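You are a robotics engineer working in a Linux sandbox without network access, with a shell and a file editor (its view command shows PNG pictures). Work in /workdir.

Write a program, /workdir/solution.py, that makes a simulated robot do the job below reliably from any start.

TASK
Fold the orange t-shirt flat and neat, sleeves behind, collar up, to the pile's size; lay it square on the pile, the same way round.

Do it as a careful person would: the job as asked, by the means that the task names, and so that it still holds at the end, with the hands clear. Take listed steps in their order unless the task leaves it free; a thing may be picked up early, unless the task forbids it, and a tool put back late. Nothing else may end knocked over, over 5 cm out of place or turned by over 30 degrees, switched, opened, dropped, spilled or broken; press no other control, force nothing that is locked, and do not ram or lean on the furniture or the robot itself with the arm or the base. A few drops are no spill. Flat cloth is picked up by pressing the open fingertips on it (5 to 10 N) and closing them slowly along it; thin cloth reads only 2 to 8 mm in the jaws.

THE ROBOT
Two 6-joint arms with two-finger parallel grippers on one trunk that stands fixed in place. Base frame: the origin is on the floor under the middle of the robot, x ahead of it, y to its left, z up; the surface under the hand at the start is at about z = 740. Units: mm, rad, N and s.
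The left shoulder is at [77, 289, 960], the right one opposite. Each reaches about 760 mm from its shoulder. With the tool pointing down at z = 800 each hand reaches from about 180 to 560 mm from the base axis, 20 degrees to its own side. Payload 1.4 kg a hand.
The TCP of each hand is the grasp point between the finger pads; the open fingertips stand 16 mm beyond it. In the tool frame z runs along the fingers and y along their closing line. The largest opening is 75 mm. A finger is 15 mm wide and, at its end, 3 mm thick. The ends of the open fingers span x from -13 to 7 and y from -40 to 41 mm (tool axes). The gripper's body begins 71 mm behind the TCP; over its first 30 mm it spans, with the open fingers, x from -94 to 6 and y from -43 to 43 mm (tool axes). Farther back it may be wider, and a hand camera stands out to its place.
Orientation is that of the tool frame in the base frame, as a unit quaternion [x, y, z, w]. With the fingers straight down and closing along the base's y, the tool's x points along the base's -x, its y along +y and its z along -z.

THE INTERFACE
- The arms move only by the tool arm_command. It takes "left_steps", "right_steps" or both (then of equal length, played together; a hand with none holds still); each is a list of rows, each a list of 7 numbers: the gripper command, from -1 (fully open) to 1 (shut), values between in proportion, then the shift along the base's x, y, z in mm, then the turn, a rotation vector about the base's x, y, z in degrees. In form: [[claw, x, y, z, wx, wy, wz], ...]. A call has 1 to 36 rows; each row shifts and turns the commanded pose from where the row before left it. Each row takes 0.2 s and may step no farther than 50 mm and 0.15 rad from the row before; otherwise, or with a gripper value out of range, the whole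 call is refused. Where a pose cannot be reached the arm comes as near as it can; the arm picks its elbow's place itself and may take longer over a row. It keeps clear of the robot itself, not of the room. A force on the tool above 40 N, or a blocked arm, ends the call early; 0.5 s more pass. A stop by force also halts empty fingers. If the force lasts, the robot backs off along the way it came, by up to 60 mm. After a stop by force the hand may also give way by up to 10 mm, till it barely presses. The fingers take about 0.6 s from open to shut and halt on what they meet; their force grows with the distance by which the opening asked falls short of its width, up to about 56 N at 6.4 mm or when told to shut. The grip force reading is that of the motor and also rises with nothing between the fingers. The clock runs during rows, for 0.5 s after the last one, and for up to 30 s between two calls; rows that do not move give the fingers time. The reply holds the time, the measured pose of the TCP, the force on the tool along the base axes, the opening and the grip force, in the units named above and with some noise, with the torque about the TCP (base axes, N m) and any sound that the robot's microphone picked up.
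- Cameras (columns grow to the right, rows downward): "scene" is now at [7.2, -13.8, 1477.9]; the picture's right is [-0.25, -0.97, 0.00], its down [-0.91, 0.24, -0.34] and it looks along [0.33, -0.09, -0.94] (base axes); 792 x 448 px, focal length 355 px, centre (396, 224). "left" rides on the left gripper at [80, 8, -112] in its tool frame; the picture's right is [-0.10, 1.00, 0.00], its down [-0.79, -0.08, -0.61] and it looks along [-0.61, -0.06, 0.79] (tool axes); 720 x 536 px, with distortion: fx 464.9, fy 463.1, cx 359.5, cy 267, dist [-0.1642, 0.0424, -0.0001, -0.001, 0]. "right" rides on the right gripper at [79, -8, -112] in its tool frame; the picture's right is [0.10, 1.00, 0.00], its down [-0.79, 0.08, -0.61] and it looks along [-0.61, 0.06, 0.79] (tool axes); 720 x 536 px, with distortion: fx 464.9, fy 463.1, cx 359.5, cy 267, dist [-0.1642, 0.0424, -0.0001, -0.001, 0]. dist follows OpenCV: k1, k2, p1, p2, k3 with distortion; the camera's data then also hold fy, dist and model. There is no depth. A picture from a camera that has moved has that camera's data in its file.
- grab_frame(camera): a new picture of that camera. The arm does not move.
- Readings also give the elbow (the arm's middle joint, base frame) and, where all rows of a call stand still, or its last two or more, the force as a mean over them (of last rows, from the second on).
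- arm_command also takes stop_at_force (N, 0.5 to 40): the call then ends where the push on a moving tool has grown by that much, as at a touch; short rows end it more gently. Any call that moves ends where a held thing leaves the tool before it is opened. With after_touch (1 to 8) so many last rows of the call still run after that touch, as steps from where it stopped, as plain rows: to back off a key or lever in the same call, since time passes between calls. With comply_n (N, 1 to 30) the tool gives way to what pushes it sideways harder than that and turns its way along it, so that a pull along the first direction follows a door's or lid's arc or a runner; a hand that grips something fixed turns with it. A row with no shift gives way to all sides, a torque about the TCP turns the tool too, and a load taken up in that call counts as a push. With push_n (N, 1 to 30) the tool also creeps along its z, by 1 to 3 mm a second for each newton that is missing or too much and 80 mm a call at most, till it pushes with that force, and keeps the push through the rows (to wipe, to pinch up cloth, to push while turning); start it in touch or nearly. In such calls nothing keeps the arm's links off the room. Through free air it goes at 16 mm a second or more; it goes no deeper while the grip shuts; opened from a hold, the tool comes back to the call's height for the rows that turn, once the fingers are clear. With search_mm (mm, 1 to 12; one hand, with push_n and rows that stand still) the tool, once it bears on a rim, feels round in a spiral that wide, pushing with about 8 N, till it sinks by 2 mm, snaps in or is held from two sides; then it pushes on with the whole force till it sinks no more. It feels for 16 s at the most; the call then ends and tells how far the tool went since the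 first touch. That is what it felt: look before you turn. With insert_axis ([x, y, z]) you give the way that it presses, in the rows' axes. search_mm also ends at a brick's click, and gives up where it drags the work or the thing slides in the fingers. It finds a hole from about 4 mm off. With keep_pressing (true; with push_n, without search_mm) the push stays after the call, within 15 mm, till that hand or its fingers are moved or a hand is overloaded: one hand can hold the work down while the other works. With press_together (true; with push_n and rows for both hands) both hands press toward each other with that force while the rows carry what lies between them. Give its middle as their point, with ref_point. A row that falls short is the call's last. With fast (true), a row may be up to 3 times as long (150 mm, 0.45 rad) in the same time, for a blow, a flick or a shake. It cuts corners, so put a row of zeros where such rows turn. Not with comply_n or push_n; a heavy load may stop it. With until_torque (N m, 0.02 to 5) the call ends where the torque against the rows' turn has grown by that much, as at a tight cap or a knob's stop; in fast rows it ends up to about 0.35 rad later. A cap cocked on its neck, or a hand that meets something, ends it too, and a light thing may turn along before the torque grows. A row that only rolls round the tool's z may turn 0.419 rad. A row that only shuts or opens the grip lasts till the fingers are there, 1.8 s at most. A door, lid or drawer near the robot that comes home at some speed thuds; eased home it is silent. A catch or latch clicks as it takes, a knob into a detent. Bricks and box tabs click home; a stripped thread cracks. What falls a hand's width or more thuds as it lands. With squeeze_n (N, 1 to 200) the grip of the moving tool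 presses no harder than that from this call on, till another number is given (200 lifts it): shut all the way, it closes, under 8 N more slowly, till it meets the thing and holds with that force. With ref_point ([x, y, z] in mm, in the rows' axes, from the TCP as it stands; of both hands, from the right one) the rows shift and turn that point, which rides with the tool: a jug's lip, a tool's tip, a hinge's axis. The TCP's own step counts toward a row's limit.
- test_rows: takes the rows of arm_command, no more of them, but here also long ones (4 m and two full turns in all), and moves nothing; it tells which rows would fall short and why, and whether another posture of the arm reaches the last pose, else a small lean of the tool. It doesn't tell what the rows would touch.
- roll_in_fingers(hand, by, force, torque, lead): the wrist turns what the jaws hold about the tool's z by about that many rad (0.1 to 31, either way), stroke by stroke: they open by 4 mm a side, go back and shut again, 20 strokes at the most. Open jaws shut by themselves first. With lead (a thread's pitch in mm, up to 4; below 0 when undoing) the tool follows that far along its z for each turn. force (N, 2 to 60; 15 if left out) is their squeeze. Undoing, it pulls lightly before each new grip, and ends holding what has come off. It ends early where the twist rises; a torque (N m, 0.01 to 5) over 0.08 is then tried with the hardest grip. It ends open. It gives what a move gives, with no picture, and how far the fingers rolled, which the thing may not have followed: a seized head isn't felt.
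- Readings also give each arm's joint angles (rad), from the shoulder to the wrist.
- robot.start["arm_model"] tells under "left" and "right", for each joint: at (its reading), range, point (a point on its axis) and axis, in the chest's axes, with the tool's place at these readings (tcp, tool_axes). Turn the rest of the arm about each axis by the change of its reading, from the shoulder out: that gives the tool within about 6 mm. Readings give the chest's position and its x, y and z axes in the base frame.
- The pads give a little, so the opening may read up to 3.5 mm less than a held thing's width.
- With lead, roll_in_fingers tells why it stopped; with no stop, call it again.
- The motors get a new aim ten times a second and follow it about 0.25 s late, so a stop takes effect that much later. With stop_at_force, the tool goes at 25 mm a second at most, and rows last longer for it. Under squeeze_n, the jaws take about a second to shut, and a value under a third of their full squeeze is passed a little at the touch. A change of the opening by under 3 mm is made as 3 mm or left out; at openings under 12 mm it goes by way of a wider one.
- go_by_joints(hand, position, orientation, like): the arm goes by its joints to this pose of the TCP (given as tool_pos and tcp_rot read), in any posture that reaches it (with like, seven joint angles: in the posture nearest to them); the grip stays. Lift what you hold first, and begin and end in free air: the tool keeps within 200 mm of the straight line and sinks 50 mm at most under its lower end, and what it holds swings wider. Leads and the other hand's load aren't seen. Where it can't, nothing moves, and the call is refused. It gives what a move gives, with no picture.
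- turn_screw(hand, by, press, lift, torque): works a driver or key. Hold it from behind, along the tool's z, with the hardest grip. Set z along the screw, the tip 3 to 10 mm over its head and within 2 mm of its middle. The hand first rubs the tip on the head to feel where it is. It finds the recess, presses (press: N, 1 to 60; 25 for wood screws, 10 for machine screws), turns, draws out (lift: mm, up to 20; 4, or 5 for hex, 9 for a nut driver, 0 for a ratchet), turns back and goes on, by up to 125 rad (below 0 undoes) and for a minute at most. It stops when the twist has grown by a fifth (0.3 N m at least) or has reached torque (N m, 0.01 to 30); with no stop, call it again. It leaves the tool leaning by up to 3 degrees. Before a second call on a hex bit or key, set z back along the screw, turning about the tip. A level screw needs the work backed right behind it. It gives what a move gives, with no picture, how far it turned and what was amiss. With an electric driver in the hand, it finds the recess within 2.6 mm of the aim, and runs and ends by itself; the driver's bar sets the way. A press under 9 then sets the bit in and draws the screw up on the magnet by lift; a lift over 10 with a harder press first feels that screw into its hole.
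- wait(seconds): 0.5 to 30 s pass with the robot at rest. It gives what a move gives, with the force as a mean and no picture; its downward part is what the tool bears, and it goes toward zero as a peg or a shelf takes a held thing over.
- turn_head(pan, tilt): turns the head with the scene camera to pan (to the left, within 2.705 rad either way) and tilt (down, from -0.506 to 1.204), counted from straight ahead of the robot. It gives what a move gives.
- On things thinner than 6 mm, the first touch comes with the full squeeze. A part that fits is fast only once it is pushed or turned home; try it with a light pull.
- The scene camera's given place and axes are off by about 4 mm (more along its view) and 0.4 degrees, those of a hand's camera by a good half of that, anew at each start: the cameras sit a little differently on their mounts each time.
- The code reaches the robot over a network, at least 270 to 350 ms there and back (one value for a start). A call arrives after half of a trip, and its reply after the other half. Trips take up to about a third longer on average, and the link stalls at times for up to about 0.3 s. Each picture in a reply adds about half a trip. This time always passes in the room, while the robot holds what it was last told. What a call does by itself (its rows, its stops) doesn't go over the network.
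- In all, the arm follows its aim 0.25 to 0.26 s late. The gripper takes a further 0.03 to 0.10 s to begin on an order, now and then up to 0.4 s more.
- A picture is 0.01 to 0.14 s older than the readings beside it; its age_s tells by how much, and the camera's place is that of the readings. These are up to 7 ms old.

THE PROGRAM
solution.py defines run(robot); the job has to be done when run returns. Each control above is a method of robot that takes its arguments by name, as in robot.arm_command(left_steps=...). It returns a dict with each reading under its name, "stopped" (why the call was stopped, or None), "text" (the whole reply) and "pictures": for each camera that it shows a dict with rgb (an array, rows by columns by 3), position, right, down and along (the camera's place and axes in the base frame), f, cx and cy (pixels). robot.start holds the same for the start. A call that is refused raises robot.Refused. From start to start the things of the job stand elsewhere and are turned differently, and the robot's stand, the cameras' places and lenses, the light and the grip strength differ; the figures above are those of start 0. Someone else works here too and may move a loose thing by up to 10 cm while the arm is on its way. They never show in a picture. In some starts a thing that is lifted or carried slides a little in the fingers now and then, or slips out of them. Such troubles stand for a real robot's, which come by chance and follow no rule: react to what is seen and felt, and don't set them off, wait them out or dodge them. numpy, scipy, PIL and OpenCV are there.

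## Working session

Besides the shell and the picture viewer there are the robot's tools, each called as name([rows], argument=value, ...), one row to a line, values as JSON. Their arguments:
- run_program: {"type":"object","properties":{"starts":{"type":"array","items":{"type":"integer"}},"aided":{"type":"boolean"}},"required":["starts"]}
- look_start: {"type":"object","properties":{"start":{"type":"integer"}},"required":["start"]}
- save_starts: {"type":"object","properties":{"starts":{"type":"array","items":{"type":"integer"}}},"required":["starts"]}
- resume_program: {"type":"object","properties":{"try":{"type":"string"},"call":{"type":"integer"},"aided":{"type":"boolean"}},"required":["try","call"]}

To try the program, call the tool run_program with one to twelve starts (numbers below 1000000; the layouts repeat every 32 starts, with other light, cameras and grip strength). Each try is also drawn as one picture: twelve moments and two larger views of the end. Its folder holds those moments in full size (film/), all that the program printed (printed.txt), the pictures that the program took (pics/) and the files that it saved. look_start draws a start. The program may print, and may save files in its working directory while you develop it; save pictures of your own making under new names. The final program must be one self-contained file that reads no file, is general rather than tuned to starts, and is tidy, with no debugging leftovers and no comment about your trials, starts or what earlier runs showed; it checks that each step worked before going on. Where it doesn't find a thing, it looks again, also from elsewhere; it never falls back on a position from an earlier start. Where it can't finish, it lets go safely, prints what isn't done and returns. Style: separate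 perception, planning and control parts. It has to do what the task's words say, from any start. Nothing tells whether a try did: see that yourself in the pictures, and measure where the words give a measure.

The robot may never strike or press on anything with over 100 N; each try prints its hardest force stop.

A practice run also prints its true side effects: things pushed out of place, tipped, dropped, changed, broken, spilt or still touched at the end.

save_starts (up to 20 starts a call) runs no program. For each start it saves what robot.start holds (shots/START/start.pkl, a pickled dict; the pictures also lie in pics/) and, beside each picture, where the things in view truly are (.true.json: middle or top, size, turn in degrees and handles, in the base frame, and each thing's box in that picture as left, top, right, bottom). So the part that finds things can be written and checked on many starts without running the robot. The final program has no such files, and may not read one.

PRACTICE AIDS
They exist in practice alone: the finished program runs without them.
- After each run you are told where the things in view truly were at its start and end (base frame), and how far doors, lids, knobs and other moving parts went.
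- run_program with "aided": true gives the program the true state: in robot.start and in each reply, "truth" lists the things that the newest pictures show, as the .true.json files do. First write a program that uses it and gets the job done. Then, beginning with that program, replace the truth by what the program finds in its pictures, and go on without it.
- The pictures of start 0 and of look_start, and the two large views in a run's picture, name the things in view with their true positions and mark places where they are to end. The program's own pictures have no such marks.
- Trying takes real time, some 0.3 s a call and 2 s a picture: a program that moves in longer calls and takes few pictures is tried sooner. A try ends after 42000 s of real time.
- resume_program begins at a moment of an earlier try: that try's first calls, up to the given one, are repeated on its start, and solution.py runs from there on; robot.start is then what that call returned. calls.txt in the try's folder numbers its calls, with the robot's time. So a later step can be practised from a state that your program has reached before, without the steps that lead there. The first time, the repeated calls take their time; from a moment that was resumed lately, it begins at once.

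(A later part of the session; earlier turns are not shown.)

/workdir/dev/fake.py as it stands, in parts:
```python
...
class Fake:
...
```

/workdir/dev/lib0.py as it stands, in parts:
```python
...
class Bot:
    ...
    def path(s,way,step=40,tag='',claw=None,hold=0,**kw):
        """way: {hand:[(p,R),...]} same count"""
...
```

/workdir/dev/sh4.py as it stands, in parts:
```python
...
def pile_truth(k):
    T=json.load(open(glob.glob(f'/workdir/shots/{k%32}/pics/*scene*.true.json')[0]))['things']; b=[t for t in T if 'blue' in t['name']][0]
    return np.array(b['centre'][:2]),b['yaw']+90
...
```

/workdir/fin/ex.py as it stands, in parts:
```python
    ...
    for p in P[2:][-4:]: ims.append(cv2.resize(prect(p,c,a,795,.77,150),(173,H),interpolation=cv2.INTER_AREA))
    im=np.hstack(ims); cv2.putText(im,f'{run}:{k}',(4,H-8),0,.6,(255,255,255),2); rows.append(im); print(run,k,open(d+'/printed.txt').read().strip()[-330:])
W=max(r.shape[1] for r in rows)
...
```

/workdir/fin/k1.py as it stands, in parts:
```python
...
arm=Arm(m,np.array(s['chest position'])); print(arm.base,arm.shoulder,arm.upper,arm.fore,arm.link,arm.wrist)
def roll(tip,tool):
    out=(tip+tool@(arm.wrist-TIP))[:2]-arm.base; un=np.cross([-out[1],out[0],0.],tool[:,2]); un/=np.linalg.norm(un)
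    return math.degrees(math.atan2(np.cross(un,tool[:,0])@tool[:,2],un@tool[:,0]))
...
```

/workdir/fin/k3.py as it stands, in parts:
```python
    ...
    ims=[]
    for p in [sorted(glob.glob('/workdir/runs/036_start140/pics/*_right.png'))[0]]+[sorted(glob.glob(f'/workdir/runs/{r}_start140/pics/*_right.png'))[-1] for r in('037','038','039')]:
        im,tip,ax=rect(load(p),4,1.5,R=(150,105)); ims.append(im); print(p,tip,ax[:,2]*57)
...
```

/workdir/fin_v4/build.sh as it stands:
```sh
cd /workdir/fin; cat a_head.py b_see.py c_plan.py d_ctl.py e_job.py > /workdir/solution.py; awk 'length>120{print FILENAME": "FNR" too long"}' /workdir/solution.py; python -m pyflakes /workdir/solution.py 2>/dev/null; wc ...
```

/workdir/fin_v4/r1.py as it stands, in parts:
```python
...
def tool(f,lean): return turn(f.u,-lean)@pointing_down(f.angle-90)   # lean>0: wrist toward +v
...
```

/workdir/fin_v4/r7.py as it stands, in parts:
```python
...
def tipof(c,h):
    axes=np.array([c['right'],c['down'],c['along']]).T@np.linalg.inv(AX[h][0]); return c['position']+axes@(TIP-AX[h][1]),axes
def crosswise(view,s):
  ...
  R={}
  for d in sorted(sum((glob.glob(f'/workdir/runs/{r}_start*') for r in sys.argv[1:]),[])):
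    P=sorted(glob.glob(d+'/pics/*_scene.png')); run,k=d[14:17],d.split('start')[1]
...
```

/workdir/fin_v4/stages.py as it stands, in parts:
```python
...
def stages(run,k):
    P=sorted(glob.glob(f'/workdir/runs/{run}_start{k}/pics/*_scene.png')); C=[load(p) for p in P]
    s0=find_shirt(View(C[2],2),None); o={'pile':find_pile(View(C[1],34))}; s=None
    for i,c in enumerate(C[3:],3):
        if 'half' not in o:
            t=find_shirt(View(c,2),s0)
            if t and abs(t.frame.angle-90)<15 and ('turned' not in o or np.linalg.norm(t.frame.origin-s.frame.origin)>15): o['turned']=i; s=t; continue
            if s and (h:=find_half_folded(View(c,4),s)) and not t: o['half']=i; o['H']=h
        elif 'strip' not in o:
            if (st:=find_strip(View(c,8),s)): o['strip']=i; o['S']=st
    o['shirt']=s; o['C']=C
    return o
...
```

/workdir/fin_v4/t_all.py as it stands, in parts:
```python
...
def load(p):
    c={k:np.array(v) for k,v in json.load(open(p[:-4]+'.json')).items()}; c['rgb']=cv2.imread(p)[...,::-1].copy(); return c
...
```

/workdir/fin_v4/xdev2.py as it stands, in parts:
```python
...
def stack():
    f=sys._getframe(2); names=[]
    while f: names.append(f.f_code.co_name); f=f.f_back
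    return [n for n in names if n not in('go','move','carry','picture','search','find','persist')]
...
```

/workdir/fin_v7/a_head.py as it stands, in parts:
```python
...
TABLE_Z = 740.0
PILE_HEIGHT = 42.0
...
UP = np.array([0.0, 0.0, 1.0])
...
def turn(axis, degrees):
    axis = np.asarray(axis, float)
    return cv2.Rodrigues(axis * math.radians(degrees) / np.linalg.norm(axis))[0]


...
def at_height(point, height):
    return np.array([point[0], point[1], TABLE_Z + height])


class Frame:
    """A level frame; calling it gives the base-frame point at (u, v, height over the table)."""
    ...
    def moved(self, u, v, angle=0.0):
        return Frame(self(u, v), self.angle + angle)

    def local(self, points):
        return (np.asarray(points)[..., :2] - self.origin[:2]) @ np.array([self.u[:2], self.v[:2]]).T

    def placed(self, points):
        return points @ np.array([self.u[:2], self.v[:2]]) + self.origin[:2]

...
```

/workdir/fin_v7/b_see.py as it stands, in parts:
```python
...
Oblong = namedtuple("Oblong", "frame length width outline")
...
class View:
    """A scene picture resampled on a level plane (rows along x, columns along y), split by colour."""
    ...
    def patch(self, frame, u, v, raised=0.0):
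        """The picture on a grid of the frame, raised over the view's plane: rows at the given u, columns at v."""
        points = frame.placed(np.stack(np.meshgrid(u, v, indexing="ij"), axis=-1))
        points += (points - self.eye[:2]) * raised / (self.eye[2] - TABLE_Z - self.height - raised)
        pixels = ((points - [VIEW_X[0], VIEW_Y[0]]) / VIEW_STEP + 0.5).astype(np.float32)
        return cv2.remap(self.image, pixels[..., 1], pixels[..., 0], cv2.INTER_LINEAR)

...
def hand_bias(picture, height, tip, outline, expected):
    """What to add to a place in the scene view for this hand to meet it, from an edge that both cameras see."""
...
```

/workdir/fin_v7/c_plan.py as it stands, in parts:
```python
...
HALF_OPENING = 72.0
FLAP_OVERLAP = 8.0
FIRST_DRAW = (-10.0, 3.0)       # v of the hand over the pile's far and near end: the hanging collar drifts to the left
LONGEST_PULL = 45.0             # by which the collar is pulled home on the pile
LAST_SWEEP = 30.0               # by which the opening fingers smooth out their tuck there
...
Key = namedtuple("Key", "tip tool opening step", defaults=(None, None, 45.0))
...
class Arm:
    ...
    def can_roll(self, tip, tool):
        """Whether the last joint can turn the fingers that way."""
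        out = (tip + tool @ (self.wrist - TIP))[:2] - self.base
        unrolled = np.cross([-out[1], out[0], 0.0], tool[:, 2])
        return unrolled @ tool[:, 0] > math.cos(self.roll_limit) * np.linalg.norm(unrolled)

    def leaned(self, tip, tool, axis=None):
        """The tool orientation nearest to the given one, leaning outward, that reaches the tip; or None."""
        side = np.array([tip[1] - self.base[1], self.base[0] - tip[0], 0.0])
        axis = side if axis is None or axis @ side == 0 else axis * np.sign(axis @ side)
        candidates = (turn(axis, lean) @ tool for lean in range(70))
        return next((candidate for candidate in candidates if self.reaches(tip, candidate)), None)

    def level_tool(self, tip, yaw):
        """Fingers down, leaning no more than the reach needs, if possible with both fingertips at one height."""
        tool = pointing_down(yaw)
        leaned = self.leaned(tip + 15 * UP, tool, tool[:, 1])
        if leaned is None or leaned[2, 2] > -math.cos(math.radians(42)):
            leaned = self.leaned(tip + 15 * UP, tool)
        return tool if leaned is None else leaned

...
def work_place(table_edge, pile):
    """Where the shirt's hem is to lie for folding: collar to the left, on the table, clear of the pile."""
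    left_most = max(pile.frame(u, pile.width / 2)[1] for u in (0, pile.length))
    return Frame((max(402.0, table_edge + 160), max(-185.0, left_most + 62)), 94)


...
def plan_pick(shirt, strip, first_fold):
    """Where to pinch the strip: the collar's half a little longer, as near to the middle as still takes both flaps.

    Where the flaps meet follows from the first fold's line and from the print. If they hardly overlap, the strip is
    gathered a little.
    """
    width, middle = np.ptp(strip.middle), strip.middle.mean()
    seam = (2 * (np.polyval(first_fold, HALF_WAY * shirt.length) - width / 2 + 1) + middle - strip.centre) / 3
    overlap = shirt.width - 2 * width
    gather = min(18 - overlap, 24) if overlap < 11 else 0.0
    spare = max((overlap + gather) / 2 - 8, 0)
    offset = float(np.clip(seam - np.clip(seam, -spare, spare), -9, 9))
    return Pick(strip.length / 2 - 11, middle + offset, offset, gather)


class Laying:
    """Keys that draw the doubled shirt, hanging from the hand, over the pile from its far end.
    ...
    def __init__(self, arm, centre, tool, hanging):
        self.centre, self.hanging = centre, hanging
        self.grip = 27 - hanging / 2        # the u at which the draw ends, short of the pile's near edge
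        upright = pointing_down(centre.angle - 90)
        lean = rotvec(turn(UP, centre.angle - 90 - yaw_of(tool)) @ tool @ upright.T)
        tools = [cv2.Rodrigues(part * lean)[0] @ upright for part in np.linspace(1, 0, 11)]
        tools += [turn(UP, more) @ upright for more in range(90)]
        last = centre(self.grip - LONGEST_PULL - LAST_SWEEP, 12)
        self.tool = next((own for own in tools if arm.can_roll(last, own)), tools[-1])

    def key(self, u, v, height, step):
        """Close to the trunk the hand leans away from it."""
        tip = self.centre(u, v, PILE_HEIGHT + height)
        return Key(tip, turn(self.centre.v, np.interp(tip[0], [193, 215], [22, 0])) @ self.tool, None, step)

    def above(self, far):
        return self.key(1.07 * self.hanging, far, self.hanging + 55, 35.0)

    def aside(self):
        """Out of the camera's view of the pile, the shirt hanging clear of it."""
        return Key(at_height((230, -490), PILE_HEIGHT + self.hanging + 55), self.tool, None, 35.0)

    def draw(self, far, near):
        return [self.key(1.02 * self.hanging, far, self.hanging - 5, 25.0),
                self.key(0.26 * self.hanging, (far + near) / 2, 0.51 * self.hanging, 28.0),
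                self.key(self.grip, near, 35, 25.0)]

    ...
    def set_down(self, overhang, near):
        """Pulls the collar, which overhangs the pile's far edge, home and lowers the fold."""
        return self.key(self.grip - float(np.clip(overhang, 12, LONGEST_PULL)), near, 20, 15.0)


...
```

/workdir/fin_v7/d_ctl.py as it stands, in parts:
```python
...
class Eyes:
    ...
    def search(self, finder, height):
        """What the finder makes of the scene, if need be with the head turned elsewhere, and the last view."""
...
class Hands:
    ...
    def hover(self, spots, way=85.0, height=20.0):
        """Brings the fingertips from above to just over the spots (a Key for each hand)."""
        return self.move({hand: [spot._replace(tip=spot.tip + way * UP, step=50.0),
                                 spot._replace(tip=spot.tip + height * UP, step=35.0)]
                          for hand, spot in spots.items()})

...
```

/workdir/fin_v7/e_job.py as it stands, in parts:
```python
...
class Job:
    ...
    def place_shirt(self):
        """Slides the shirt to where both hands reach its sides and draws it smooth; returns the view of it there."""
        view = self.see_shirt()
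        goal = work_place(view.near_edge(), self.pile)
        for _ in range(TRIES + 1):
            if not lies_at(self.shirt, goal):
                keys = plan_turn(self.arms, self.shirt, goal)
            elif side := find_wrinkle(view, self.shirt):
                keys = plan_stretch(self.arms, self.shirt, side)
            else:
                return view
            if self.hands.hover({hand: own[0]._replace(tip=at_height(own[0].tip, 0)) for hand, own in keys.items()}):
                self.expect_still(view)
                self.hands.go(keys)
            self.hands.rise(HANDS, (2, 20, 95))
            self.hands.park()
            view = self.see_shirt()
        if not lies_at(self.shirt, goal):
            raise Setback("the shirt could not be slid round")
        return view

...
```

View /tmp/a.png

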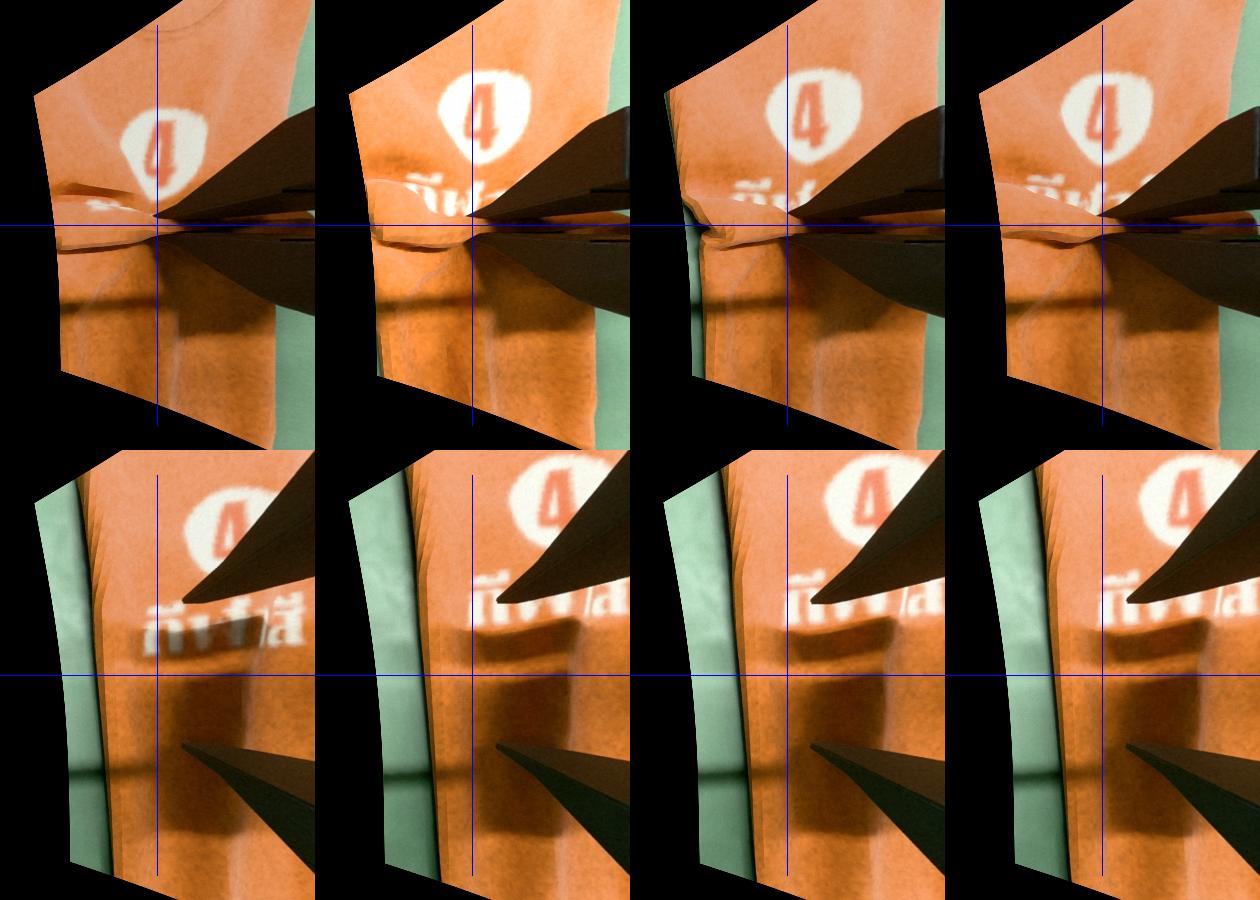

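```bash
cd /workdir/fin; cat > k4.py <<'EOF'
from stages import *
from r7 import tipof
import re
def close_patch(c,frame,u,v,height):
    P=frame.placed(np.stack(np.meshgrid(u,v,indexing='ij'),-1)); d=np.dstack([P,np.full(P.shape[:2],TABLE_Z+height)])-c['position']
    cam=(d@np.array([c['right'],c['down'],c['along']]).T).reshape(-1,1,3)
    K=np.array([[c['f'],0,c['cx']],[0,c['fy'],c['cy']],[0,0,1.]]); px=cv2.projectPoints(cam,np.zeros(3),np.zeros(3),K,c['dist'].astype(float))[0].reshape(*P.shape).astype('f4')
    return cv2.remap(cv2.blur(c['rgb'].astype('f4'),(5,5)),px[...,0],px[...,1],cv2.INTER_LINEAR)
def whiteness(im):
    r,g,b=cv2.split(im+1); ok=(r>0.25*np.percentile(r,80))&(r>0.9*g); w=b/r; w=np.clip((w-np.median(w[ok])-.08)/.35,0,1)
    return w*ok,ok
ims=[]; X=[]
for d in sorted(sum((glob.glob(f'/workdir/runs/{r}_start*') for r in sys.argv[1:]),[])):
    run,k=d[14:17],d.split('start')[1]; o=stages(run,k); st=o['S']; C=o['C']; P=sorted(glob.glob(d+'/pics/*_scene.png'))
    c=load(sorted(glob.glob(d+'/pics/*_right.png'))[-1]); tip,ax=tipof(c,'right'); view=View(C[o['strip']],8); pu=st.length/2-11
    u=np.arange(pu-10,pu+130,2.); v=np.arange(-20,62,2.)
    A=view.patch(st.frame,u,v); M=40
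    B=close_patch(c,st.frame,np.arange(u[0]-M,u[-1]+M+1,2.),np.arange(v[0]-M,v[-1]+M+1,2.),8)
    a,_=whiteness(A); b,ok=whiteness(B); ok=ok.astype('f4'); b=b.astype('f4'); a=a.astype('f4')
    cc=lambda x,y:cv2.matchTemplate(x,y,cv2.TM_CCORR)
    S=cc(b,a)/np.sqrt((cc(b*b,np.ones_like(a))+1)*(cc(ok,a*a)+1)); i,j=np.unravel_index(S.argmax(),S.shape); du,dv=2*i-M,2*j-M
    eb=hand_bias(c,8,tip,st.outline,np.zeros(2)); t=st.frame.local(tip)
    pr=open(d+'/printed.txt').read(); m=re.search(r'length differs by (-?\d+)',pr); ln=int(m.group(1)) if m else 99
    print(run,k,'score %.2f'%S.max(),'print bias u %3d v %3d'%(du,dv),'edge bias v %5.1f'%(np.nan if eb is None else eb@st.frame.v[:2]),'tip err u %5.1f'%(t[0]-du-pu),'lean %2.0f'%math.degrees(math.acos(-ax[2,2])),'length',ln)
    X.append((t[0]-du-pu,ln,dv-(np.nan if eb is None else eb@st.frame.v[:2])))
    im=np.clip(B,0,255).astype('u1')[...,::-1].copy(); im[i:i+a.shape[0],j:j+a.shape[1]][cv2.morphologyEx((a>.5).astype('u1'),cv2.MORPH_GRADIENT,cv2.getStructuringElement(cv2.MORPH_CROSS,(3,3)))*(a>.5)>0]=(255,0,0)
    im=cv2.resize(im[::-1,::-1],None,fx=1.7,fy=1.7); cv2.putText(im,k,(2,14),0,.5,(255,255,255),1); ims.append(im)
X=np.array(X); print(np.nanmean(X,0),np.nanstd(X,0)*10); np.set_printoptions(precision=2); print(np.corrcoef(X[:,0],X[:,1])[0,1])
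while len(ims)%9: ims.append(ims[0]*0)
cv2.imwrite('/tmp/a.png',np.vstack([np.hstack(ims[i:i+9]) for i in range(0,len(ims),9)]))
EOF
python k4.py 033 034 035; awk '{printf "%s:%.1f%s ", $1, $2-p, substr($4,1,1); p=$2}' ../runs/035_start139/calls.txt; echo; awk '{printf "%s:%.1f%s ", $1, $2-p, substr($4,1,1); p=$2}' ../runs/035_start138/calls.txt; ls ../runs/035_start139/pics/*.png | sed 's/.*pics.//;s/.png//' | tr '\n' ' '
```

```text
1:1.5t 2:3.3a 3:0.4g 4:0.6g 5:3.9a 6:1.7a 7:4.6a 8:0.4g 9:3.7a 10:0.4g 11:4.9a 12:1.7a 13:4.5a 14:0.3g 15:3.4a 16:0.3g 17:0.6g 18:0.6g 19:1.6a 20:1.7a 21:2.6a 22:3.3a 23:1.4a 24:1.6a 25:2.7a 26:3.3a 27:1.5a 28:1.6a 29:2.7a 30:4.6a 31:2.5a 32:3.3a 33:0.3g 34:0.5g 35:4.5a 36:0.3g 37:0.6g 38:0.6g 39:1.7a 40:1.7a 41:2.6a 42:3.5a 43:1.4a 44:1.7a 45:2.7a 46:3.4a 47:1.3a 48:1.7a 49:2.7a 50:4.1a 51:2.5a 52:3.5a 53:0.4g 54:0.6g 55:0.5g 56:3.8a 57:0.4g 58:0.6g 59:1.7a 60:1.8a 61:3.4a 62:3.1a 63:3.8a 64:0.4g 65:4.3a 66:0.4g 67:3.4a 68:4.1a 69:0.4g 70:1.4a 71:2.5a 72:3.7a 73:0.4g 74:2.9a 75:1.8a 76:2.3a 77:1.7a 78:1.4a 79:1.9a 80:2.3a 81:1.6a 82:1.5a 83:1.9a 84:2.3a 85:1.7a 86:2.2a 87:0.4g 88:0.6g 
1:1.3t 2:3.0a 3:0.4g 4:0.5g 5:3.5a 6:0.3g 7:5.4a 8:1.7a 9:4.2a 10:0.4g 11:3.2a 12:0.3g 13:0.6g 14:0.5g 15:1.7a 16:1.6a 17:2.6a 18:3.3a 19:1.2a 20:1.7a 21:2.6a 22:3.3a 23:1.2a 24:1.7a 25:2.6a 26:4.7a 27:2.5a 28:3.0a 29:0.3g 30:0.5g 31:3.4a 32:0.3g 33:0.6g 34:0.5g 35:1.6a 36:1.6a 37:2.7a 38:4.4a 39:2.5a 40:3.2a 41:0.4g 42:0.5g 43:0.5g 44:5.8a 45:0.3g 46:0.5g 47:1.4a 48:1.8a 49:3.3a 50:4.2a 51:1.2a 52:1.8a 53:3.3a 54:3.0a 55:3.7a 56:0.3g 57:4.2a 58:0.4g 59:1.5a 60:2.4a 61:3.8a 62:0.3g 63:2.2a 64:1.7a 65:2.2a 66:1.6a 67:1.5a 68:1.7a 69:2.2a 70:1.6a 71:1.5a 72:1.6a 73:2.2a 74:1.6a 75:2.3a 76:0.4g 77:0.6g 000_left 000_right 000_scene 003_scene 004_scene 009_scene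 011_scene 016_scene 018_scene 019_left 020_right 040_scene 041_scene 043_scene 044_left 045_right 065_scene 066_scene 067_scene 069_scene 070_right 078_scene 080_scene 084_scene 088_scene 104_scene 105_scene Traceback (most recent call last):
  File "/workdir/fin/k4.py", line 24, in <module>
    print(run,k,'score %.2f'%S.max(),'print bias u %3d v %3d'%(du,dv),'edge bias v %5.1f'%(np.nan if eb is None else eb@st.frame.v[:2]),'tip err u %5.1f'%(t[0]-du-pu),'lean %2.0f'%math.degrees(math.acos(-ax[2,2])),'length',ln)
                                                                                                                                                                                                 ~~~~~~~~~^^^^^^^^^^
ValueError: math domain error
```

View /tmp/a.png

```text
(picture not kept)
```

```bash
cd /workdir/fin; sed -i 's/math.acos(-ax\[2,2\])/math.acos(min(1,-ax[2,2]))/' k4.py; python k4.py 033 034 035 && echo done
```

```text
033 111 score 0.83 print bias u  14 v  -2 edge bias v   5.9 tip err u -16.1 lean  0 length 5
033 112 score 0.88 print bias u  20 v   6 edge bias v   8.6 tip err u  -6.2 lean  7 length 3
033 113 score 0.87 print bias u  12 v  10 edge bias v  10.7 tip err u -16.5 lean  0 length 16
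033 114 score 0.77 print bias u  16 v   2 edge bias v   5.6 tip err u -13.3 lean  0 length 18
033 115 score 0.82 print bias u  18 v   8 edge bias v   7.6 tip err u -10.2 lean  0 length 1
033 116 score 0.89 print bias u  -2 v  -6 edge bias v  -4.3 tip err u  -2.5 lean  0 length 4
033 117 score 0.82 print bias u  -4 v   4 edge bias v  -0.1 tip err u   3.0 lean  0 length 5
033 118 score 0.93 print bias u -12 v -12 edge bias v -11.5 tip err u   4.3 lean  0 length 7
033 119 score 0.90 print bias u -12 v   0 edge bias v  -0.5 tip err u   5.7 lean  0 length 9
033 120 score 0.94 print bias u -12 v   8 edge bias v   8.3 tip err u  -1.7 lean  0 length -1
033 121 score 0.91 print bias u   8 v   0 edge bias v   0.7 tip err u  -9.1 lean  0 length 8
033 122 score 0.81 print bias u  12 v   6 edge bias v  10.8 tip err u -11.2 lean  6 length 0
034 123 score 0.82 print bias u  14 v   4 edge bias v   6.1 tip err u  -6.7 lean  0 length -3
034 124 score 0.91 print bias u   2 v   4 edge bias v   0.9 tip err u  -0.0 lean  0 length 4
034 125 score 0.84 print bias u  16 v -10 edge bias v  -5.0 tip err u  -8.3 lean  0 length 2
034 126 score 0.76 print bias u  18 v   8 edge bias v  16.0 tip err u -18.9 lean  0 length 4
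034 127 score 0.89 print bias u   4 v  10 edge bias v  16.2 tip err u  -4.8 lean  0 length 15
034 128 score 0.86 print bias u  14 v   6 edge bias v   8.8 tip err u -12.7 lean  0 length 9
034 129 score 0.91 print bias u  12 v  -4 edge bias v  -0.8 tip err u -10.9 lean  0 length 5
034 130 score 0.82 print bias u   8 v   2 edge bias v   9.1 tip err u -10.1 lean 10 length 6
034 132 score 0.81 print bias u  20 v   2 edge bias v  -0.3 tip err u  -1.7 lean  0 length 9
034 133 score 0.83 print bias u   8 v  -6 edge bias v  -2.3 tip err u  -3.4 lean  0 length -2
034 134 score 0.78 print bias u  32 v  -6 edge bias v   6.0 tip err u -18.8 lean  0 length -6
034 163 score 0.78 print bias u  10 v -16 edge bias v  -4.7 tip err u -13.1 lean 21 length 15
035 135 score 0.85 print bias u   0 v   0 edge bias v   4.9 tip err u  -3.6 lean  0 length -7
035 136 score 0.85 print bias u  -4 v   6 edge bias v   2.6 tip err u  15.7 lean  0 length 6
035 137 score 0.86 print bias u   2 v  10 edge bias v  13.3 tip err u  -8.5 lean  0 length 3
035 138 score 0.82 print bias u  -4 v   2 edge bias v  -1.9 tip err u   3.6 lean  0 length 0
035 139 score 0.78 print bias u  22 v -10 edge bias v  -6.2 tip err u  -6.7 lean  4 length 8
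035 140 score 0.82 print bias u  26 v  -6 edge bias v  -5.5 tip err u  -2.0 lean  0 length 35
035 141 score 0.86 print bias u   6 v  -2 edge bias v  -0.7 tip err u  -6.6 lean  0 length 9
035 142 score 0.83 print bias u  18 v   2 edge bias v  -0.2 tip err u  -7.5 lean  0 length 20
035 145 score 0.87 print bias u  20 v   4 edge bias v   4.8 tip err u  -7.6 lean  0 length 9
035 152 score 0.90 print bias u  -2 v  -6 edge bias v  -5.4 tip err u   2.0 lean  0 length 31
035 195 score 0.77 print bias u  14 v -28 edge bias v  -6.3 tip err u -10.8 lean 30 length 4
035 227 score 0.72 print bias u   4 v -40 edge bias v  -7.0 tip err u  -7.1 lean 38 length -6
[-6.  7. -4.] [73. 90. 70.]
0.0871538648435231Traceback (most recent call last):
  File "/workdir/fin/k4.py", line 30, in <module>
    cv2.imwrite('/tmp/a.png',np.vstack([np.hstack(ims[i:i+9]) for i in range(0,len(ims),9)]))
                                        ~~~~~~~~~^^^^^^^^^^^^
    return _nx.concatenate(arrs, 1, dtype=dtype, casting=casting)
           ~~~~~~~~~~~~~~~^^^^^^^^^^^^^^^^^^^^^^^^^^^^^^^^^^^^^^^
ValueError: all the input array dimensions except for the concatenation axis must match exactly, but along dimension 0, the array at index 0 has size 187 and the array at index 6 has size 189
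```

```bash
cd /workdir; cat > solution.py <<'EOF'
def run(robot):
    print(robot.start.get("stopped")); print(robot.start["text"][:1500])
EOF
```

```text
(no output)
```

resume_program(try="035_start139", call=5)

```text
start 139: the program ran to its end; ended at 10 s after 0 calls; force stops 1, the hardest at 48 N; side effects: none; picture: runs/040_start139/film.png
truly, at the start (base frame, mm): orange t-shirt middle [578.0, 107.0, 742.0], its own corners (two of the hem, then the upper outer ends) [[324.0, 236.0, 742.0], [374.0, -93.0, 742.0], [730.0, -125.0, 743.0], [654.0, 373.0, 743.0]], the middle of its top edge [779.0, 137.0, 742.0], 100% lying open; folded blue t-shirt middle [503.0, -341.0, 771.0], turned -77.0 degrees; folded white t-shirt middle [502.0, -332.0, 750.0], turned -80.0 degrees
truly, at the end (base frame, mm): orange t-shirt middle [578.0, 107.0, 742.0], its own corners (two of the hem, then the upper outer ends) [[324.0, 236.0, 742.0], [374.0, -93.0, 742.0], [730.0, -125.0, 743.0], [653.0, 373.0, 742.0]], the middle of its top edge [778.0, 137.0, 742.0], 100% lying open; folded white t-shirt middle [502.0, -332.0, 750.0], turned -80.0 degrees; folded blue t-shirt middle [503.0, -341.0, 771.0], turned -77.0 degrees
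stopped in row 13 (left hand): the force on the tool passed its limit at 48 N (the readings are from after the stop); the commanded pose is now the measured one
time: 9.7
left_tool_pos: [597.0, 257.4, 777.0]
left_tcp_rot: [0.419, 0.9, 0.039, 0.112]
left_ft_force: [4.2, -0.5, -1.8]
left_moment: [0.03, 0.0, 0.01]
left_width: 0.0
left_finger_force: 38.1
left_joint angles: [0.136, 1.183, 0.0, 0.794, 0.927, 1.58, -0.737]
left_elbow: [321.9, 264.0, 1060.0]
right_tool_pos: [412.8, -22.5, 784.9]
right_tcp_rot: [0.515, 0.857, 0.002, 0.0]
right_ft_force: [4.2, 2.0, -1.5]
right_moment: [0.03, -0.03, 0.0]
right_width: 0.0
right_finger_force: 35.6
right_joint angles: [0.567, 0.838, 0.0, 1.433, 0.869, 1.569, 1.649]
right_elbow: [242.1, -184.0, 1137.0]
left joints allow a turn about the tool's z of: [1.222, -2.793]
right joints allow a turn about the tool's z of: [0.349, -3.84]
chest position: [-0.0, -0.2, 960.0]
chest axes: [[1.0, 0.0, 0.0], [0.0, 1.0, 0.0], [0.0, 0.0, 1.0]]
head pan, tilt: [-0.098, 1.098]
stops so far: 1, the hardest at 48 N
stopped in row 13 (left hand): the force on the tool passed its limit at 48 N (the readings are from after the stop); the commanded pose is now the measured one
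```

```bash
cd /workdir; cp fin_v7/solution_v7.py solution.py
```

```text
(no output)
```

View /workdir/runs/035_start139/film.png

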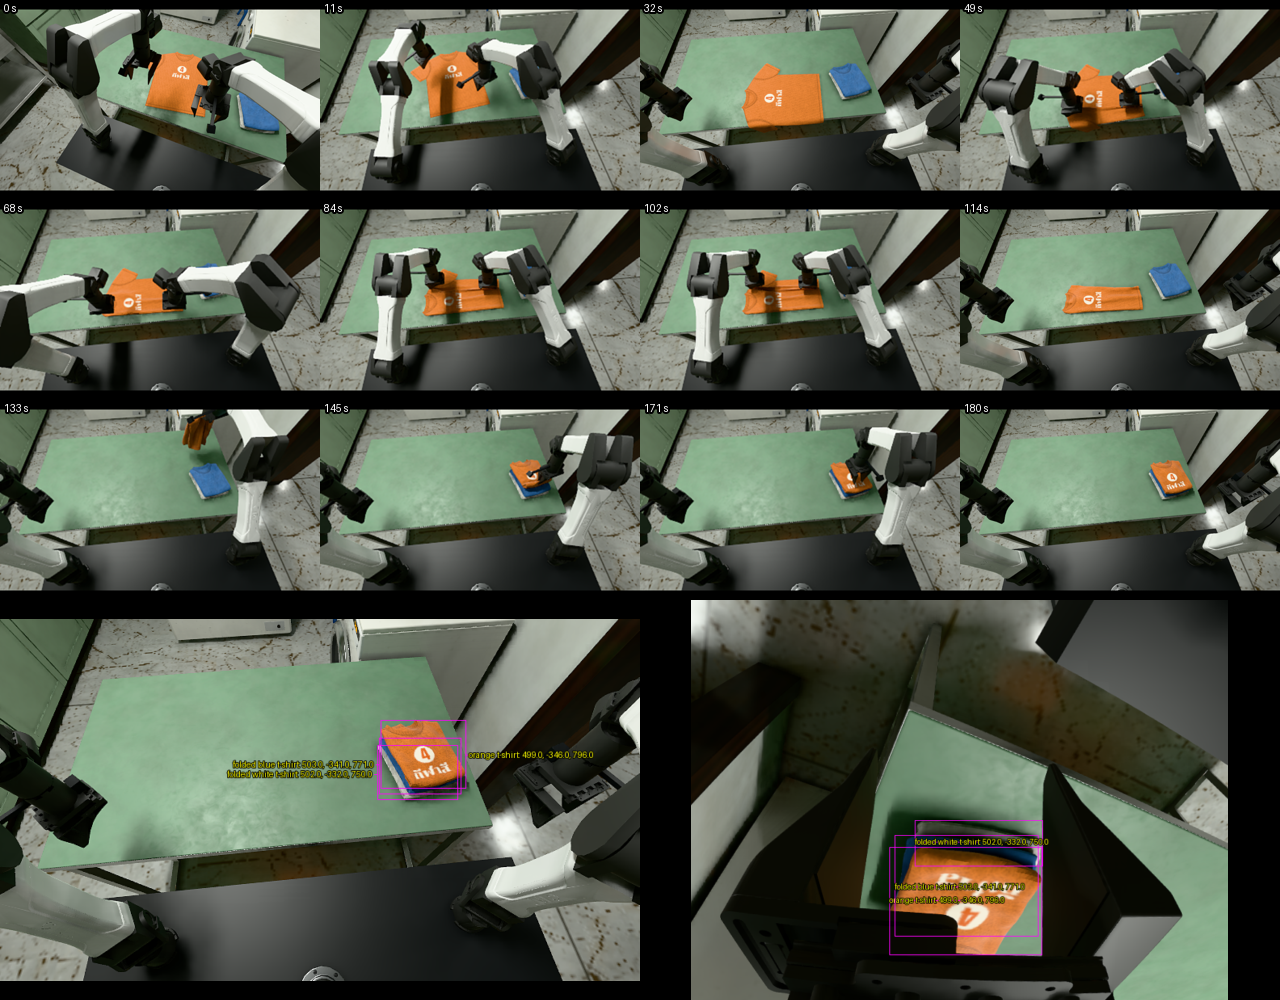

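```bash
cd /workdir/fin; python - <<'EOF'
def sub(f,a,b):
    t=open(f).read(); assert t.count(a)==1,(f,a,t.count(a)); open(f,'w').write(t.replace(a,b))
sub('c_plan.py',"FLAP_OVERLAP = 8.0\n","FLAP_OVERLAP = 8.0\nPAD_SLANT = 6.0                 # the slanted fingers clamp a ridge of cloth this far to the right of their tips\n")
sub('c_plan.py',"""    offset = float(np.clip(seam - np.clip(seam, -spare, spare), -9, 9))
""","""    best = seam + PAD_SLANT
    offset = float(np.clip(best - np.clip(best, -spare, spare), -7, 12))
""")
sub('c_plan.py',"""        self.centre, self.hanging = centre, hanging
""","""        self.arm, self.centre, self.hanging = arm, centre, hanging
""")
sub('c_plan.py',"""        tools = [cv2.Rodrigues(part * lean)[0] @ upright for part in np.linspace(1, 0, 11)]
        tools += [turn(UP, more) @ upright for more in range(90)]
        last = centre(self.grip - LONGEST_PULL - LAST_SWEEP, 12)
        self.tool = next((own for own in tools if arm.can_roll(last, own)), tools[-1])
""","""        self.tools = [cv2.Rodrigues(part * lean)[0] @ upright for part in np.linspace(1, 0, 11)]
        self.tools += [turn(UP, more) @ upright for more in range(90)]

    def tool_at(self, tip):
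        return next((tool for tool in self.tools if self.arm.can_roll(tip, tool)), self.tools[-1])
""")
sub('c_plan.py',"""        return Key(tip, turn(self.centre.v, np.interp(tip[0], [193, 215], [22, 0])) @ self.tool, None, step)
""","""        tool = self.tool_at(tip - LAST_SWEEP * self.centre.u)
        return Key(tip, turn(self.centre.v, np.interp(tip[0], [193, 215], [22, 0])) @ tool, None, step)
""")
sub('c_plan.py',"""        return Key(at_height((230, -490), PILE_HEIGHT + self.hanging + 55), self.tool, None, 35.0)
""","""        tip = at_height((230, -490), PILE_HEIGHT + self.hanging + 55)
        return Key(tip, self.tool_at(tip), None, 35.0)
""")
sub('d_ctl.py',"spot._replace(tip=spot.tip + height * UP, step=35.0)]","spot._replace(tip=spot.tip + height * UP, step=25.0)]")
sub('e_job.py',"""            if self.hands.hover({hand: own[0]._replace(tip=at_height(own[0].tip, 0)) for hand, own in keys.items()}):
""","""            spots = {hand: own[0]._replace(tip=at_height(own[0].tip, 0)) for hand, own in keys.items()}
            if self.hands.hover(spots, height=36.0):
""")
EOF
bash build.sh; cat > k5.py <<'EOF'
from k1 import *
for k in range(32):
    c,a=pile_truth(k); F=Frame(c,a); pile=Oblong(F.moved(-114,0),229,189,None); g=work_place(242,pile)
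    tip=g(211,0,2)+[0,10,0]; tool=arm.level_tool(tip,4); L=Laying(arm,F,tool,205); keys=[L.above(-10)]+L.draw(-10,10)+[L.set_down(45,15)]
    keys.append(keys[-1]._replace(tip=keys[-1].tip-30*F.u)); out=[]
    ridge=tool.T@np.array([-1.,0,0])
    for q in keys:
        t=arm.leaned(q.tip,q.tool); t=q.tool if t is None else t; r=t@ridge
        out.append('%4.0f/%3.0f'%(roll(q.tip,t),math.degrees(math.asin(r[2]))))
    print('%2d'%k,c,'%3.0f'%a,'pick y %3.0f lean %2.0f'%(tip[1],math.degrees(math.acos(min(1,-tool[2,2])))),*out)
EOF
python k5.py
```

```text
1178 /workdir/solution.py
[[-148.  173.]
 [ -88.  118.]
 [   0.    0.]
 [   2.  175.]
 [ -88.   88.]
 [   2.  178.]
 [-118.  118.]]
[  60. -300.] [ 20. 960.] 264.0235027417067 252.15939403480493 74.01186010438613 [ -44.   -0. -166.]
 0 [ 303. -463.]   0 pick y  35 lean  0   65/ -7   64/ -4   55/  0   41/  0   47/ -1   43/ -1
 1 [ 368. -380.]  -1 pick y  35 lean  0   76/ -3   76/ -2   72/  0   66/  0   62/  0   58/  0
 2 [ 395. -276.]  15 pick y 128 lean 17   84/ -2   84/ -1   82/  0   81/  0   80/  0   79/  0
 3 [ 407. -243.]  -9 pick y 151 lean 23  105/  9  105/  7  112/  0  112/ 16  111/ 23  114/ 23
 4 [ 435. -399.]  -3 pick y  35 lean  0   78/ -3   78/ -3   74/  0   70/  0   68/  0   65/  0
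 5 [ 482. -393.] -17 pick y  35 lean  0   89/  5   89/  4   89/  0   91/  0   92/  0   92/  0
 6 [ 299. -353.]  -4 pick y  35 lean  0   79/ -1   79/ -0   75/  0   68/  0   73/ -1   70/ -1
 7 [ 515. -362.]  -8 pick y  35 lean  0   87/  3   86/  2   85/  1   86/  0   86/  0   86/  0
 8 [ 443. -500.] -23 pick y  35 lean  0   83/  0   83/  0   81/ -0   80/  0   79/  0   78/  0
 9 [ 343. -400.] -30 pick y  35 lean  0   90/  4   90/  2   92/  0   96/  0   99/  0  101/  0
10 [ 342. -426.]   8 pick y  35 lean  0   66/ -7   65/ -5   57/  0   44/  0   37/  0   30/  0
11 [ 503. -341.]  13 pick y  59 lean  0   74/ -7   74/ -7   69/ -1   64/  0   61/  0   59/  0
12 [ 363. -308.] -12 pick y  91 lean  7   93/  4   93/  2   96/ -0  102/ -0  106/ -0  109/ -0
13 [ 293. -383.]   5 pick y  35 lean  0   70/ -3   70/ -2   63/  0   48/  0   55/ -1   50/ -1
14 [ 390. -400.] -25 pick y  35 lean  0   90/  4   90/  3   91/  0   94/  0   96/  0   97/  0
15 [ 437. -388.]  -6 pick y  35 lean  0   81/ -1   81/ -1   78/  0   76/  0   74/  0   72/  0
16 [ 321. -301.]  12 pick y  98 lean  9   81/ -1   80/ -1   78/ -0   72/ -0   74/ -1   71/ -1
17 [ 331. -351.] -26 pick y  66 lean  2   93/  4   93/  2   97/ -0  104/ -0  110/  0  114/  0
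18 [ 405. -476.] -23 pick y  35 lean  0   83/  0   83/  0   81/  0   79/  0   79/  0   77/  0
19 [ 302. -484.]   9 pick y  35 lean  0   58/-10   57/ -6   45/  0   28/  0   35/ -1   29/ -1
20 [ 411. -372.]  24 pick y  44 lean  0   63/-11   62/ -9   54/  0   42/  0   36/  0   31/  0
21 [ 414. -378.] -13 pick y  35 lean  0   85/  2   85/  2   85/  0   85/  0   85/  0   84/  0
22 [ 321. -323.]   6 pick y  65 lean  1   78/ -1   78/ -1   74/  0   67/  0   69/ -1   66/ -1
23 [ 519. -370.] -13 pick y  35 lean  0   90/  5   89/  5   89/  1   91/  0   92/  0   92/  0
24 [ 413. -346.]  -4 pick y  39 lean  0   83/  1   83/  0   81/  0   79/  0   79/  0   77/  0
25 [ 324. -404.] -17 pick y  35 lean  0   81/  0   81/  0   79/  0   76/  0   74/ -0   71/ -0
26 [ 390. -316.]  14 pick y  86 lean  6   77/ -4   76/ -3   72/  0   66/  0   62/  0   58/  0
27 [ 394. -336.]  -4 pick y  49 lean  0   83/  1   83/  1   82/  0   81/  0   80/  0   78/  0
28 [ 447. -328.]   9 pick y  66 lean  2   78/ -4   77/ -3   74/  0   70/  0   67/  0   65/  0
29 [ 373. -344.]  -8 pick y  48 lean  0   84/  1   84/  1   84/  0   83/  0   82/  0   81/  0
30 [ 341. -361.]  -4 pick y  35 lean  0   79/ -1   79/ -0   76/  0   71/  0   68/  0   63/  0
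31 [ 403. -401.]  15 pick y  35 lean  0   66/-10   65/ -8   58/  0   47/  0   41/  0   36/  0
```

```bash
cd /workdir/fin; ls -t *.py | head -20 | tr '\n' ' '; echo; cat fake3.py | head -30; cat ../dev/rep.sh
```

```text
k5.py e_job.py d_ctl.py c_plan.py k4.py k3.py tab2.py ex.py p2.py k2.py k1.py hang.py mont.py p1.py xr.py seq.py ln3.py ln2.py ln.py b_see.py 
# replays an earlier run's pictures by step against the kinematic stand-in
import sys,glob,inspect
sys.path[:0]=['/workdir','/workdir/dev']
from fake import *
import solution as S
from sh3 import marks
class F3(Fake):
    def __init__(s,run,k):
        Fake.__init__(s,k%32); s.d=f'/workdir/runs/{run}_start{k}/'; s.M=marks(open(s.d+'log.txt').read()); s.P=sorted(glob.glob(s.d+'pics/*_scene.png')); s.phase=None; s.calls=0
    def arm_command(s,**k):
        names=[f.function for f in inspect.stack()]; s.calls+=1
        if 'place_shirt' in names and 'park' in names: s.phase='rotated'
        if 'release' in names: s.phase={'rotated':'foldA','foldA':'strip'}.get(s.phase,'end')
        if 'bring_over_pile' in names: s.phase='over'
        if 'lay_on_pile' in names and 'carry' in names and s.phase=='over' and 'bring_over_pile' not in names: s.phase='lay'
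        o=Fake.arm_command(s,**k); o['text']=''; return o
    def grab_frame(s,camera):
        s.pic=(s.P[s.M[s.phase][-1] if s.phase else 1] if camera=='scene' else sorted(glob.glob(s.d+'pics/*_right.png'))[1])[:-4]
        return Fake.grab_frame(s,camera)
for a in sys.argv[2:]:
    f=F3(sys.argv[1],int(a)); S.run(f); print(a,'time',round(f.st['time']),'calls',f.calls)
# rep.sh RUN starts...
r=$1; shift; python sh4.py "[('$r',k,-1,795) for k in ($(echo $@ | tr ' ' ','),)]" /tmp/s2.png
for k in $@; do L=../runs/${r}_start$k/log.txt; echo "$k A$(grep '^foldA' $L | tail -1| sed 's/^[^]]*\] [-0-9.]* [0-9.]* \[/[/' | tr -d '.') | $(grep '^half line' $L| cut -c11-) | $(grep '^got' $L | tr '\n' ' ') $(grep -E 'EMPTY|UNFIN|!!!' $L | sort | uniq -c| head -3 | tr '\n' ' ') $(grep '^snap' $L | tail -1 | grep -o "top_z': [0-9]*" | cut -c9-) |$(grep '^held' $L | sed 's/held far//; s/collar mid/c/; s/near mid/n/' | tr '\n' ';')"; done
```

```bash
cd /workdir/fin; timeout 500 python fake3.py 023 $(ls -d ../runs/023_start* | sed 's/.*start//' | head -3) 2>&1 | tail; diff ../fin_v7/solution_v7.py ../solution.py
```

```text
  File "/workdir/solution.py", line 768, in search
    view = View(self.picture("scene"), height)
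                ~~~~~~~~~~~~^^^^^^^^^
  File "/workdir/solution.py", line 762, in picture
    return self.robot.grab_frame(camera=camera)["pictures"][camera]
           ~~~~~~~~~~~~~~~~~~~~~^^^^^^^^^^^^^^^
  File "/workdir/fin/fake3.py", line 18, in grab_frame
    s.pic=(s.P[s.M[s.phase][-1] if s.phase else 1] if camera=='scene' else sorted(glob.glob(s.d+'pics/*_right.png'))[1])[:-4]
               ~~~^^^^^^^^^
KeyError: 'rotated'
490a491
> PAD_SLANT = 6.0                 # the slanted fingers clamp a ridge of cloth this far to the right of their tips
679c680,681
<     offset = float(np.clip(seam - np.clip(seam, -spare, spare), -9, 9))
---
>     best = seam + PAD_SLANT
>     offset = float(np.clip(best - np.clip(best, -spare, spare), -7, 12))
691c693
<         self.centre, self.hanging = centre, hanging
---
>         self.arm, self.centre, self.hanging = arm, centre, hanging
695,698c697,701
<         tools = [cv2.Rodrigues(part * lean)[0] @ upright for part in np.linspace(1, 0, 11)]
<         tools += [turn(UP, more) @ upright for more in range(90)]
<         last = centre(self.grip - LONGEST_PULL - LAST_SWEEP, 12)
<         self.tool = next((own for own in tools if arm.can_roll(last, own)), tools[-1])
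---
>         self.tools = [cv2.Rodrigues(part * lean)[0] @ upright for part in np.linspace(1, 0, 11)]
>         self.tools += [turn(UP, more) @ upright for more in range(90)]
> 
>     def tool_at(self, tip):
>         return next((tool for tool in self.tools if self.arm.can_roll(tip, tool)), self.tools[-1])
703c706,707
<         return Key(tip, turn(self.centre.v, np.interp(tip[0], [193, 215], [22, 0])) @ self.tool, None, step)
---
>         tool = self.tool_at(tip - LAST_SWEEP * self.centre.u)
>         return Key(tip, turn(self.centre.v, np.interp(tip[0], [193, 215], [22, 0])) @ tool, None, step)
710c714,715
<         return Key(at_height((230, -490), PILE_HEIGHT + self.hanging + 55), self.tool, None, 35.0)
---
>         tip = at_height((230, -490), PILE_HEIGHT + self.hanging + 55)
>         return Key(tip, self.tool_at(tip), None, 35.0)
872c877
<                                  spot._replace(tip=spot.tip + height * UP, step=35.0)]
---
>                                  spot._replace(tip=spot.tip + height * UP, step=25.0)]
1043c1048,1049
<             if self.hands.hover({hand: own[0]._replace(tip=at_height(own[0].tip, 0)) for hand, own in keys.items()}):
---
>             spots = {hand: own[0]._replace(tip=at_height(own[0].tip, 0)) for hand, own in keys.items()}
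>             if self.hands.hover(spots, height=36.0):
```

```bash
cd /workdir/fin; cat > fake5.py <<'EOF'
# replays a run's pictures by step against the kinematic stand-in
import sys,glob,inspect
sys.path[:0]=['/workdir','/workdir/dev']
from fake import *
import solution as S
from stages import stages
class F5(Fake):
    def __init__(s,run,k):
        Fake.__init__(s,k%32); s.d=f'/workdir/runs/{run}_start{k}/'; o=stages(run,k); s.P=sorted(glob.glob(s.d+'pics/*_scene.png')); s.phase=None; s.calls=0
        s.M={None:1,'rotated':o['turned'],'foldA':o['half'],'strip':o['strip'],'over':o['strip']+4,'lay':o['strip']+5,'end':-1}
    def arm_command(s,**k):
        names=[f.function for f in inspect.stack()]; s.calls+=1
        if 'place_shirt' in names and 'park' in names: s.phase='rotated'
        if 'release' in names: s.phase={'rotated':'foldA','foldA':'strip'}.get(s.phase,'end')
        if 'bring_over_pile' in names: s.phase='over'
        if 'lay_on_pile' in names and 'carry' in names and s.phase=='over' and 'bring_over_pile' not in names: s.phase='lay'
        o=Fake.arm_command(s,**k); o['text']=''; return o
    def grab_frame(s,camera):
        s.pic=(s.P[s.M[s.phase]] if camera=='scene' else sorted(glob.glob(s.d+'pics/*_right.png'))[1])[:-4]
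        return Fake.grab_frame(s,camera)
for a in sys.argv[2:]:
    f=F5(sys.argv[1],int(a)); S.run(f); print(a,'time',round(f.st['time']),'calls',f.calls)
EOF
timeout 550 python fake5.py 035 195 141 137 2>&1 | tail
```

```text
The shirt is folded and lies on the pile: against the pile its length differs by 4 mm, its width by -6 mm, its edges by up to 18 mm and its direction by -2 degrees; it fills 81% of its rectangle
195 time 172 calls 58
The shirt is folded and lies on the pile: against the pile its length differs by 8 mm, its width by -2 mm, its edges by up to 16 mm and its direction by 3 degrees; it fills 86% of its rectangle
141 time 156 calls 57
The shirt is folded and lies on the pile: against the pile its length differs by 3 mm, its width by 12 mm, its edges by up to 7 mm and its direction by -1 degrees; it fills 80% of its rectangle
137 time 137 calls 49
```

```bash
cd /workdir/fin; bash build.sh; mkdir -p ../fin_v8; cp a_head.py b_see.py c_plan.py d_ctl.py e_job.py ../fin_v8/; cp ../solution.py ../fin_v8/solution_v8.py
```

```text
1178 /workdir/solution.py
```

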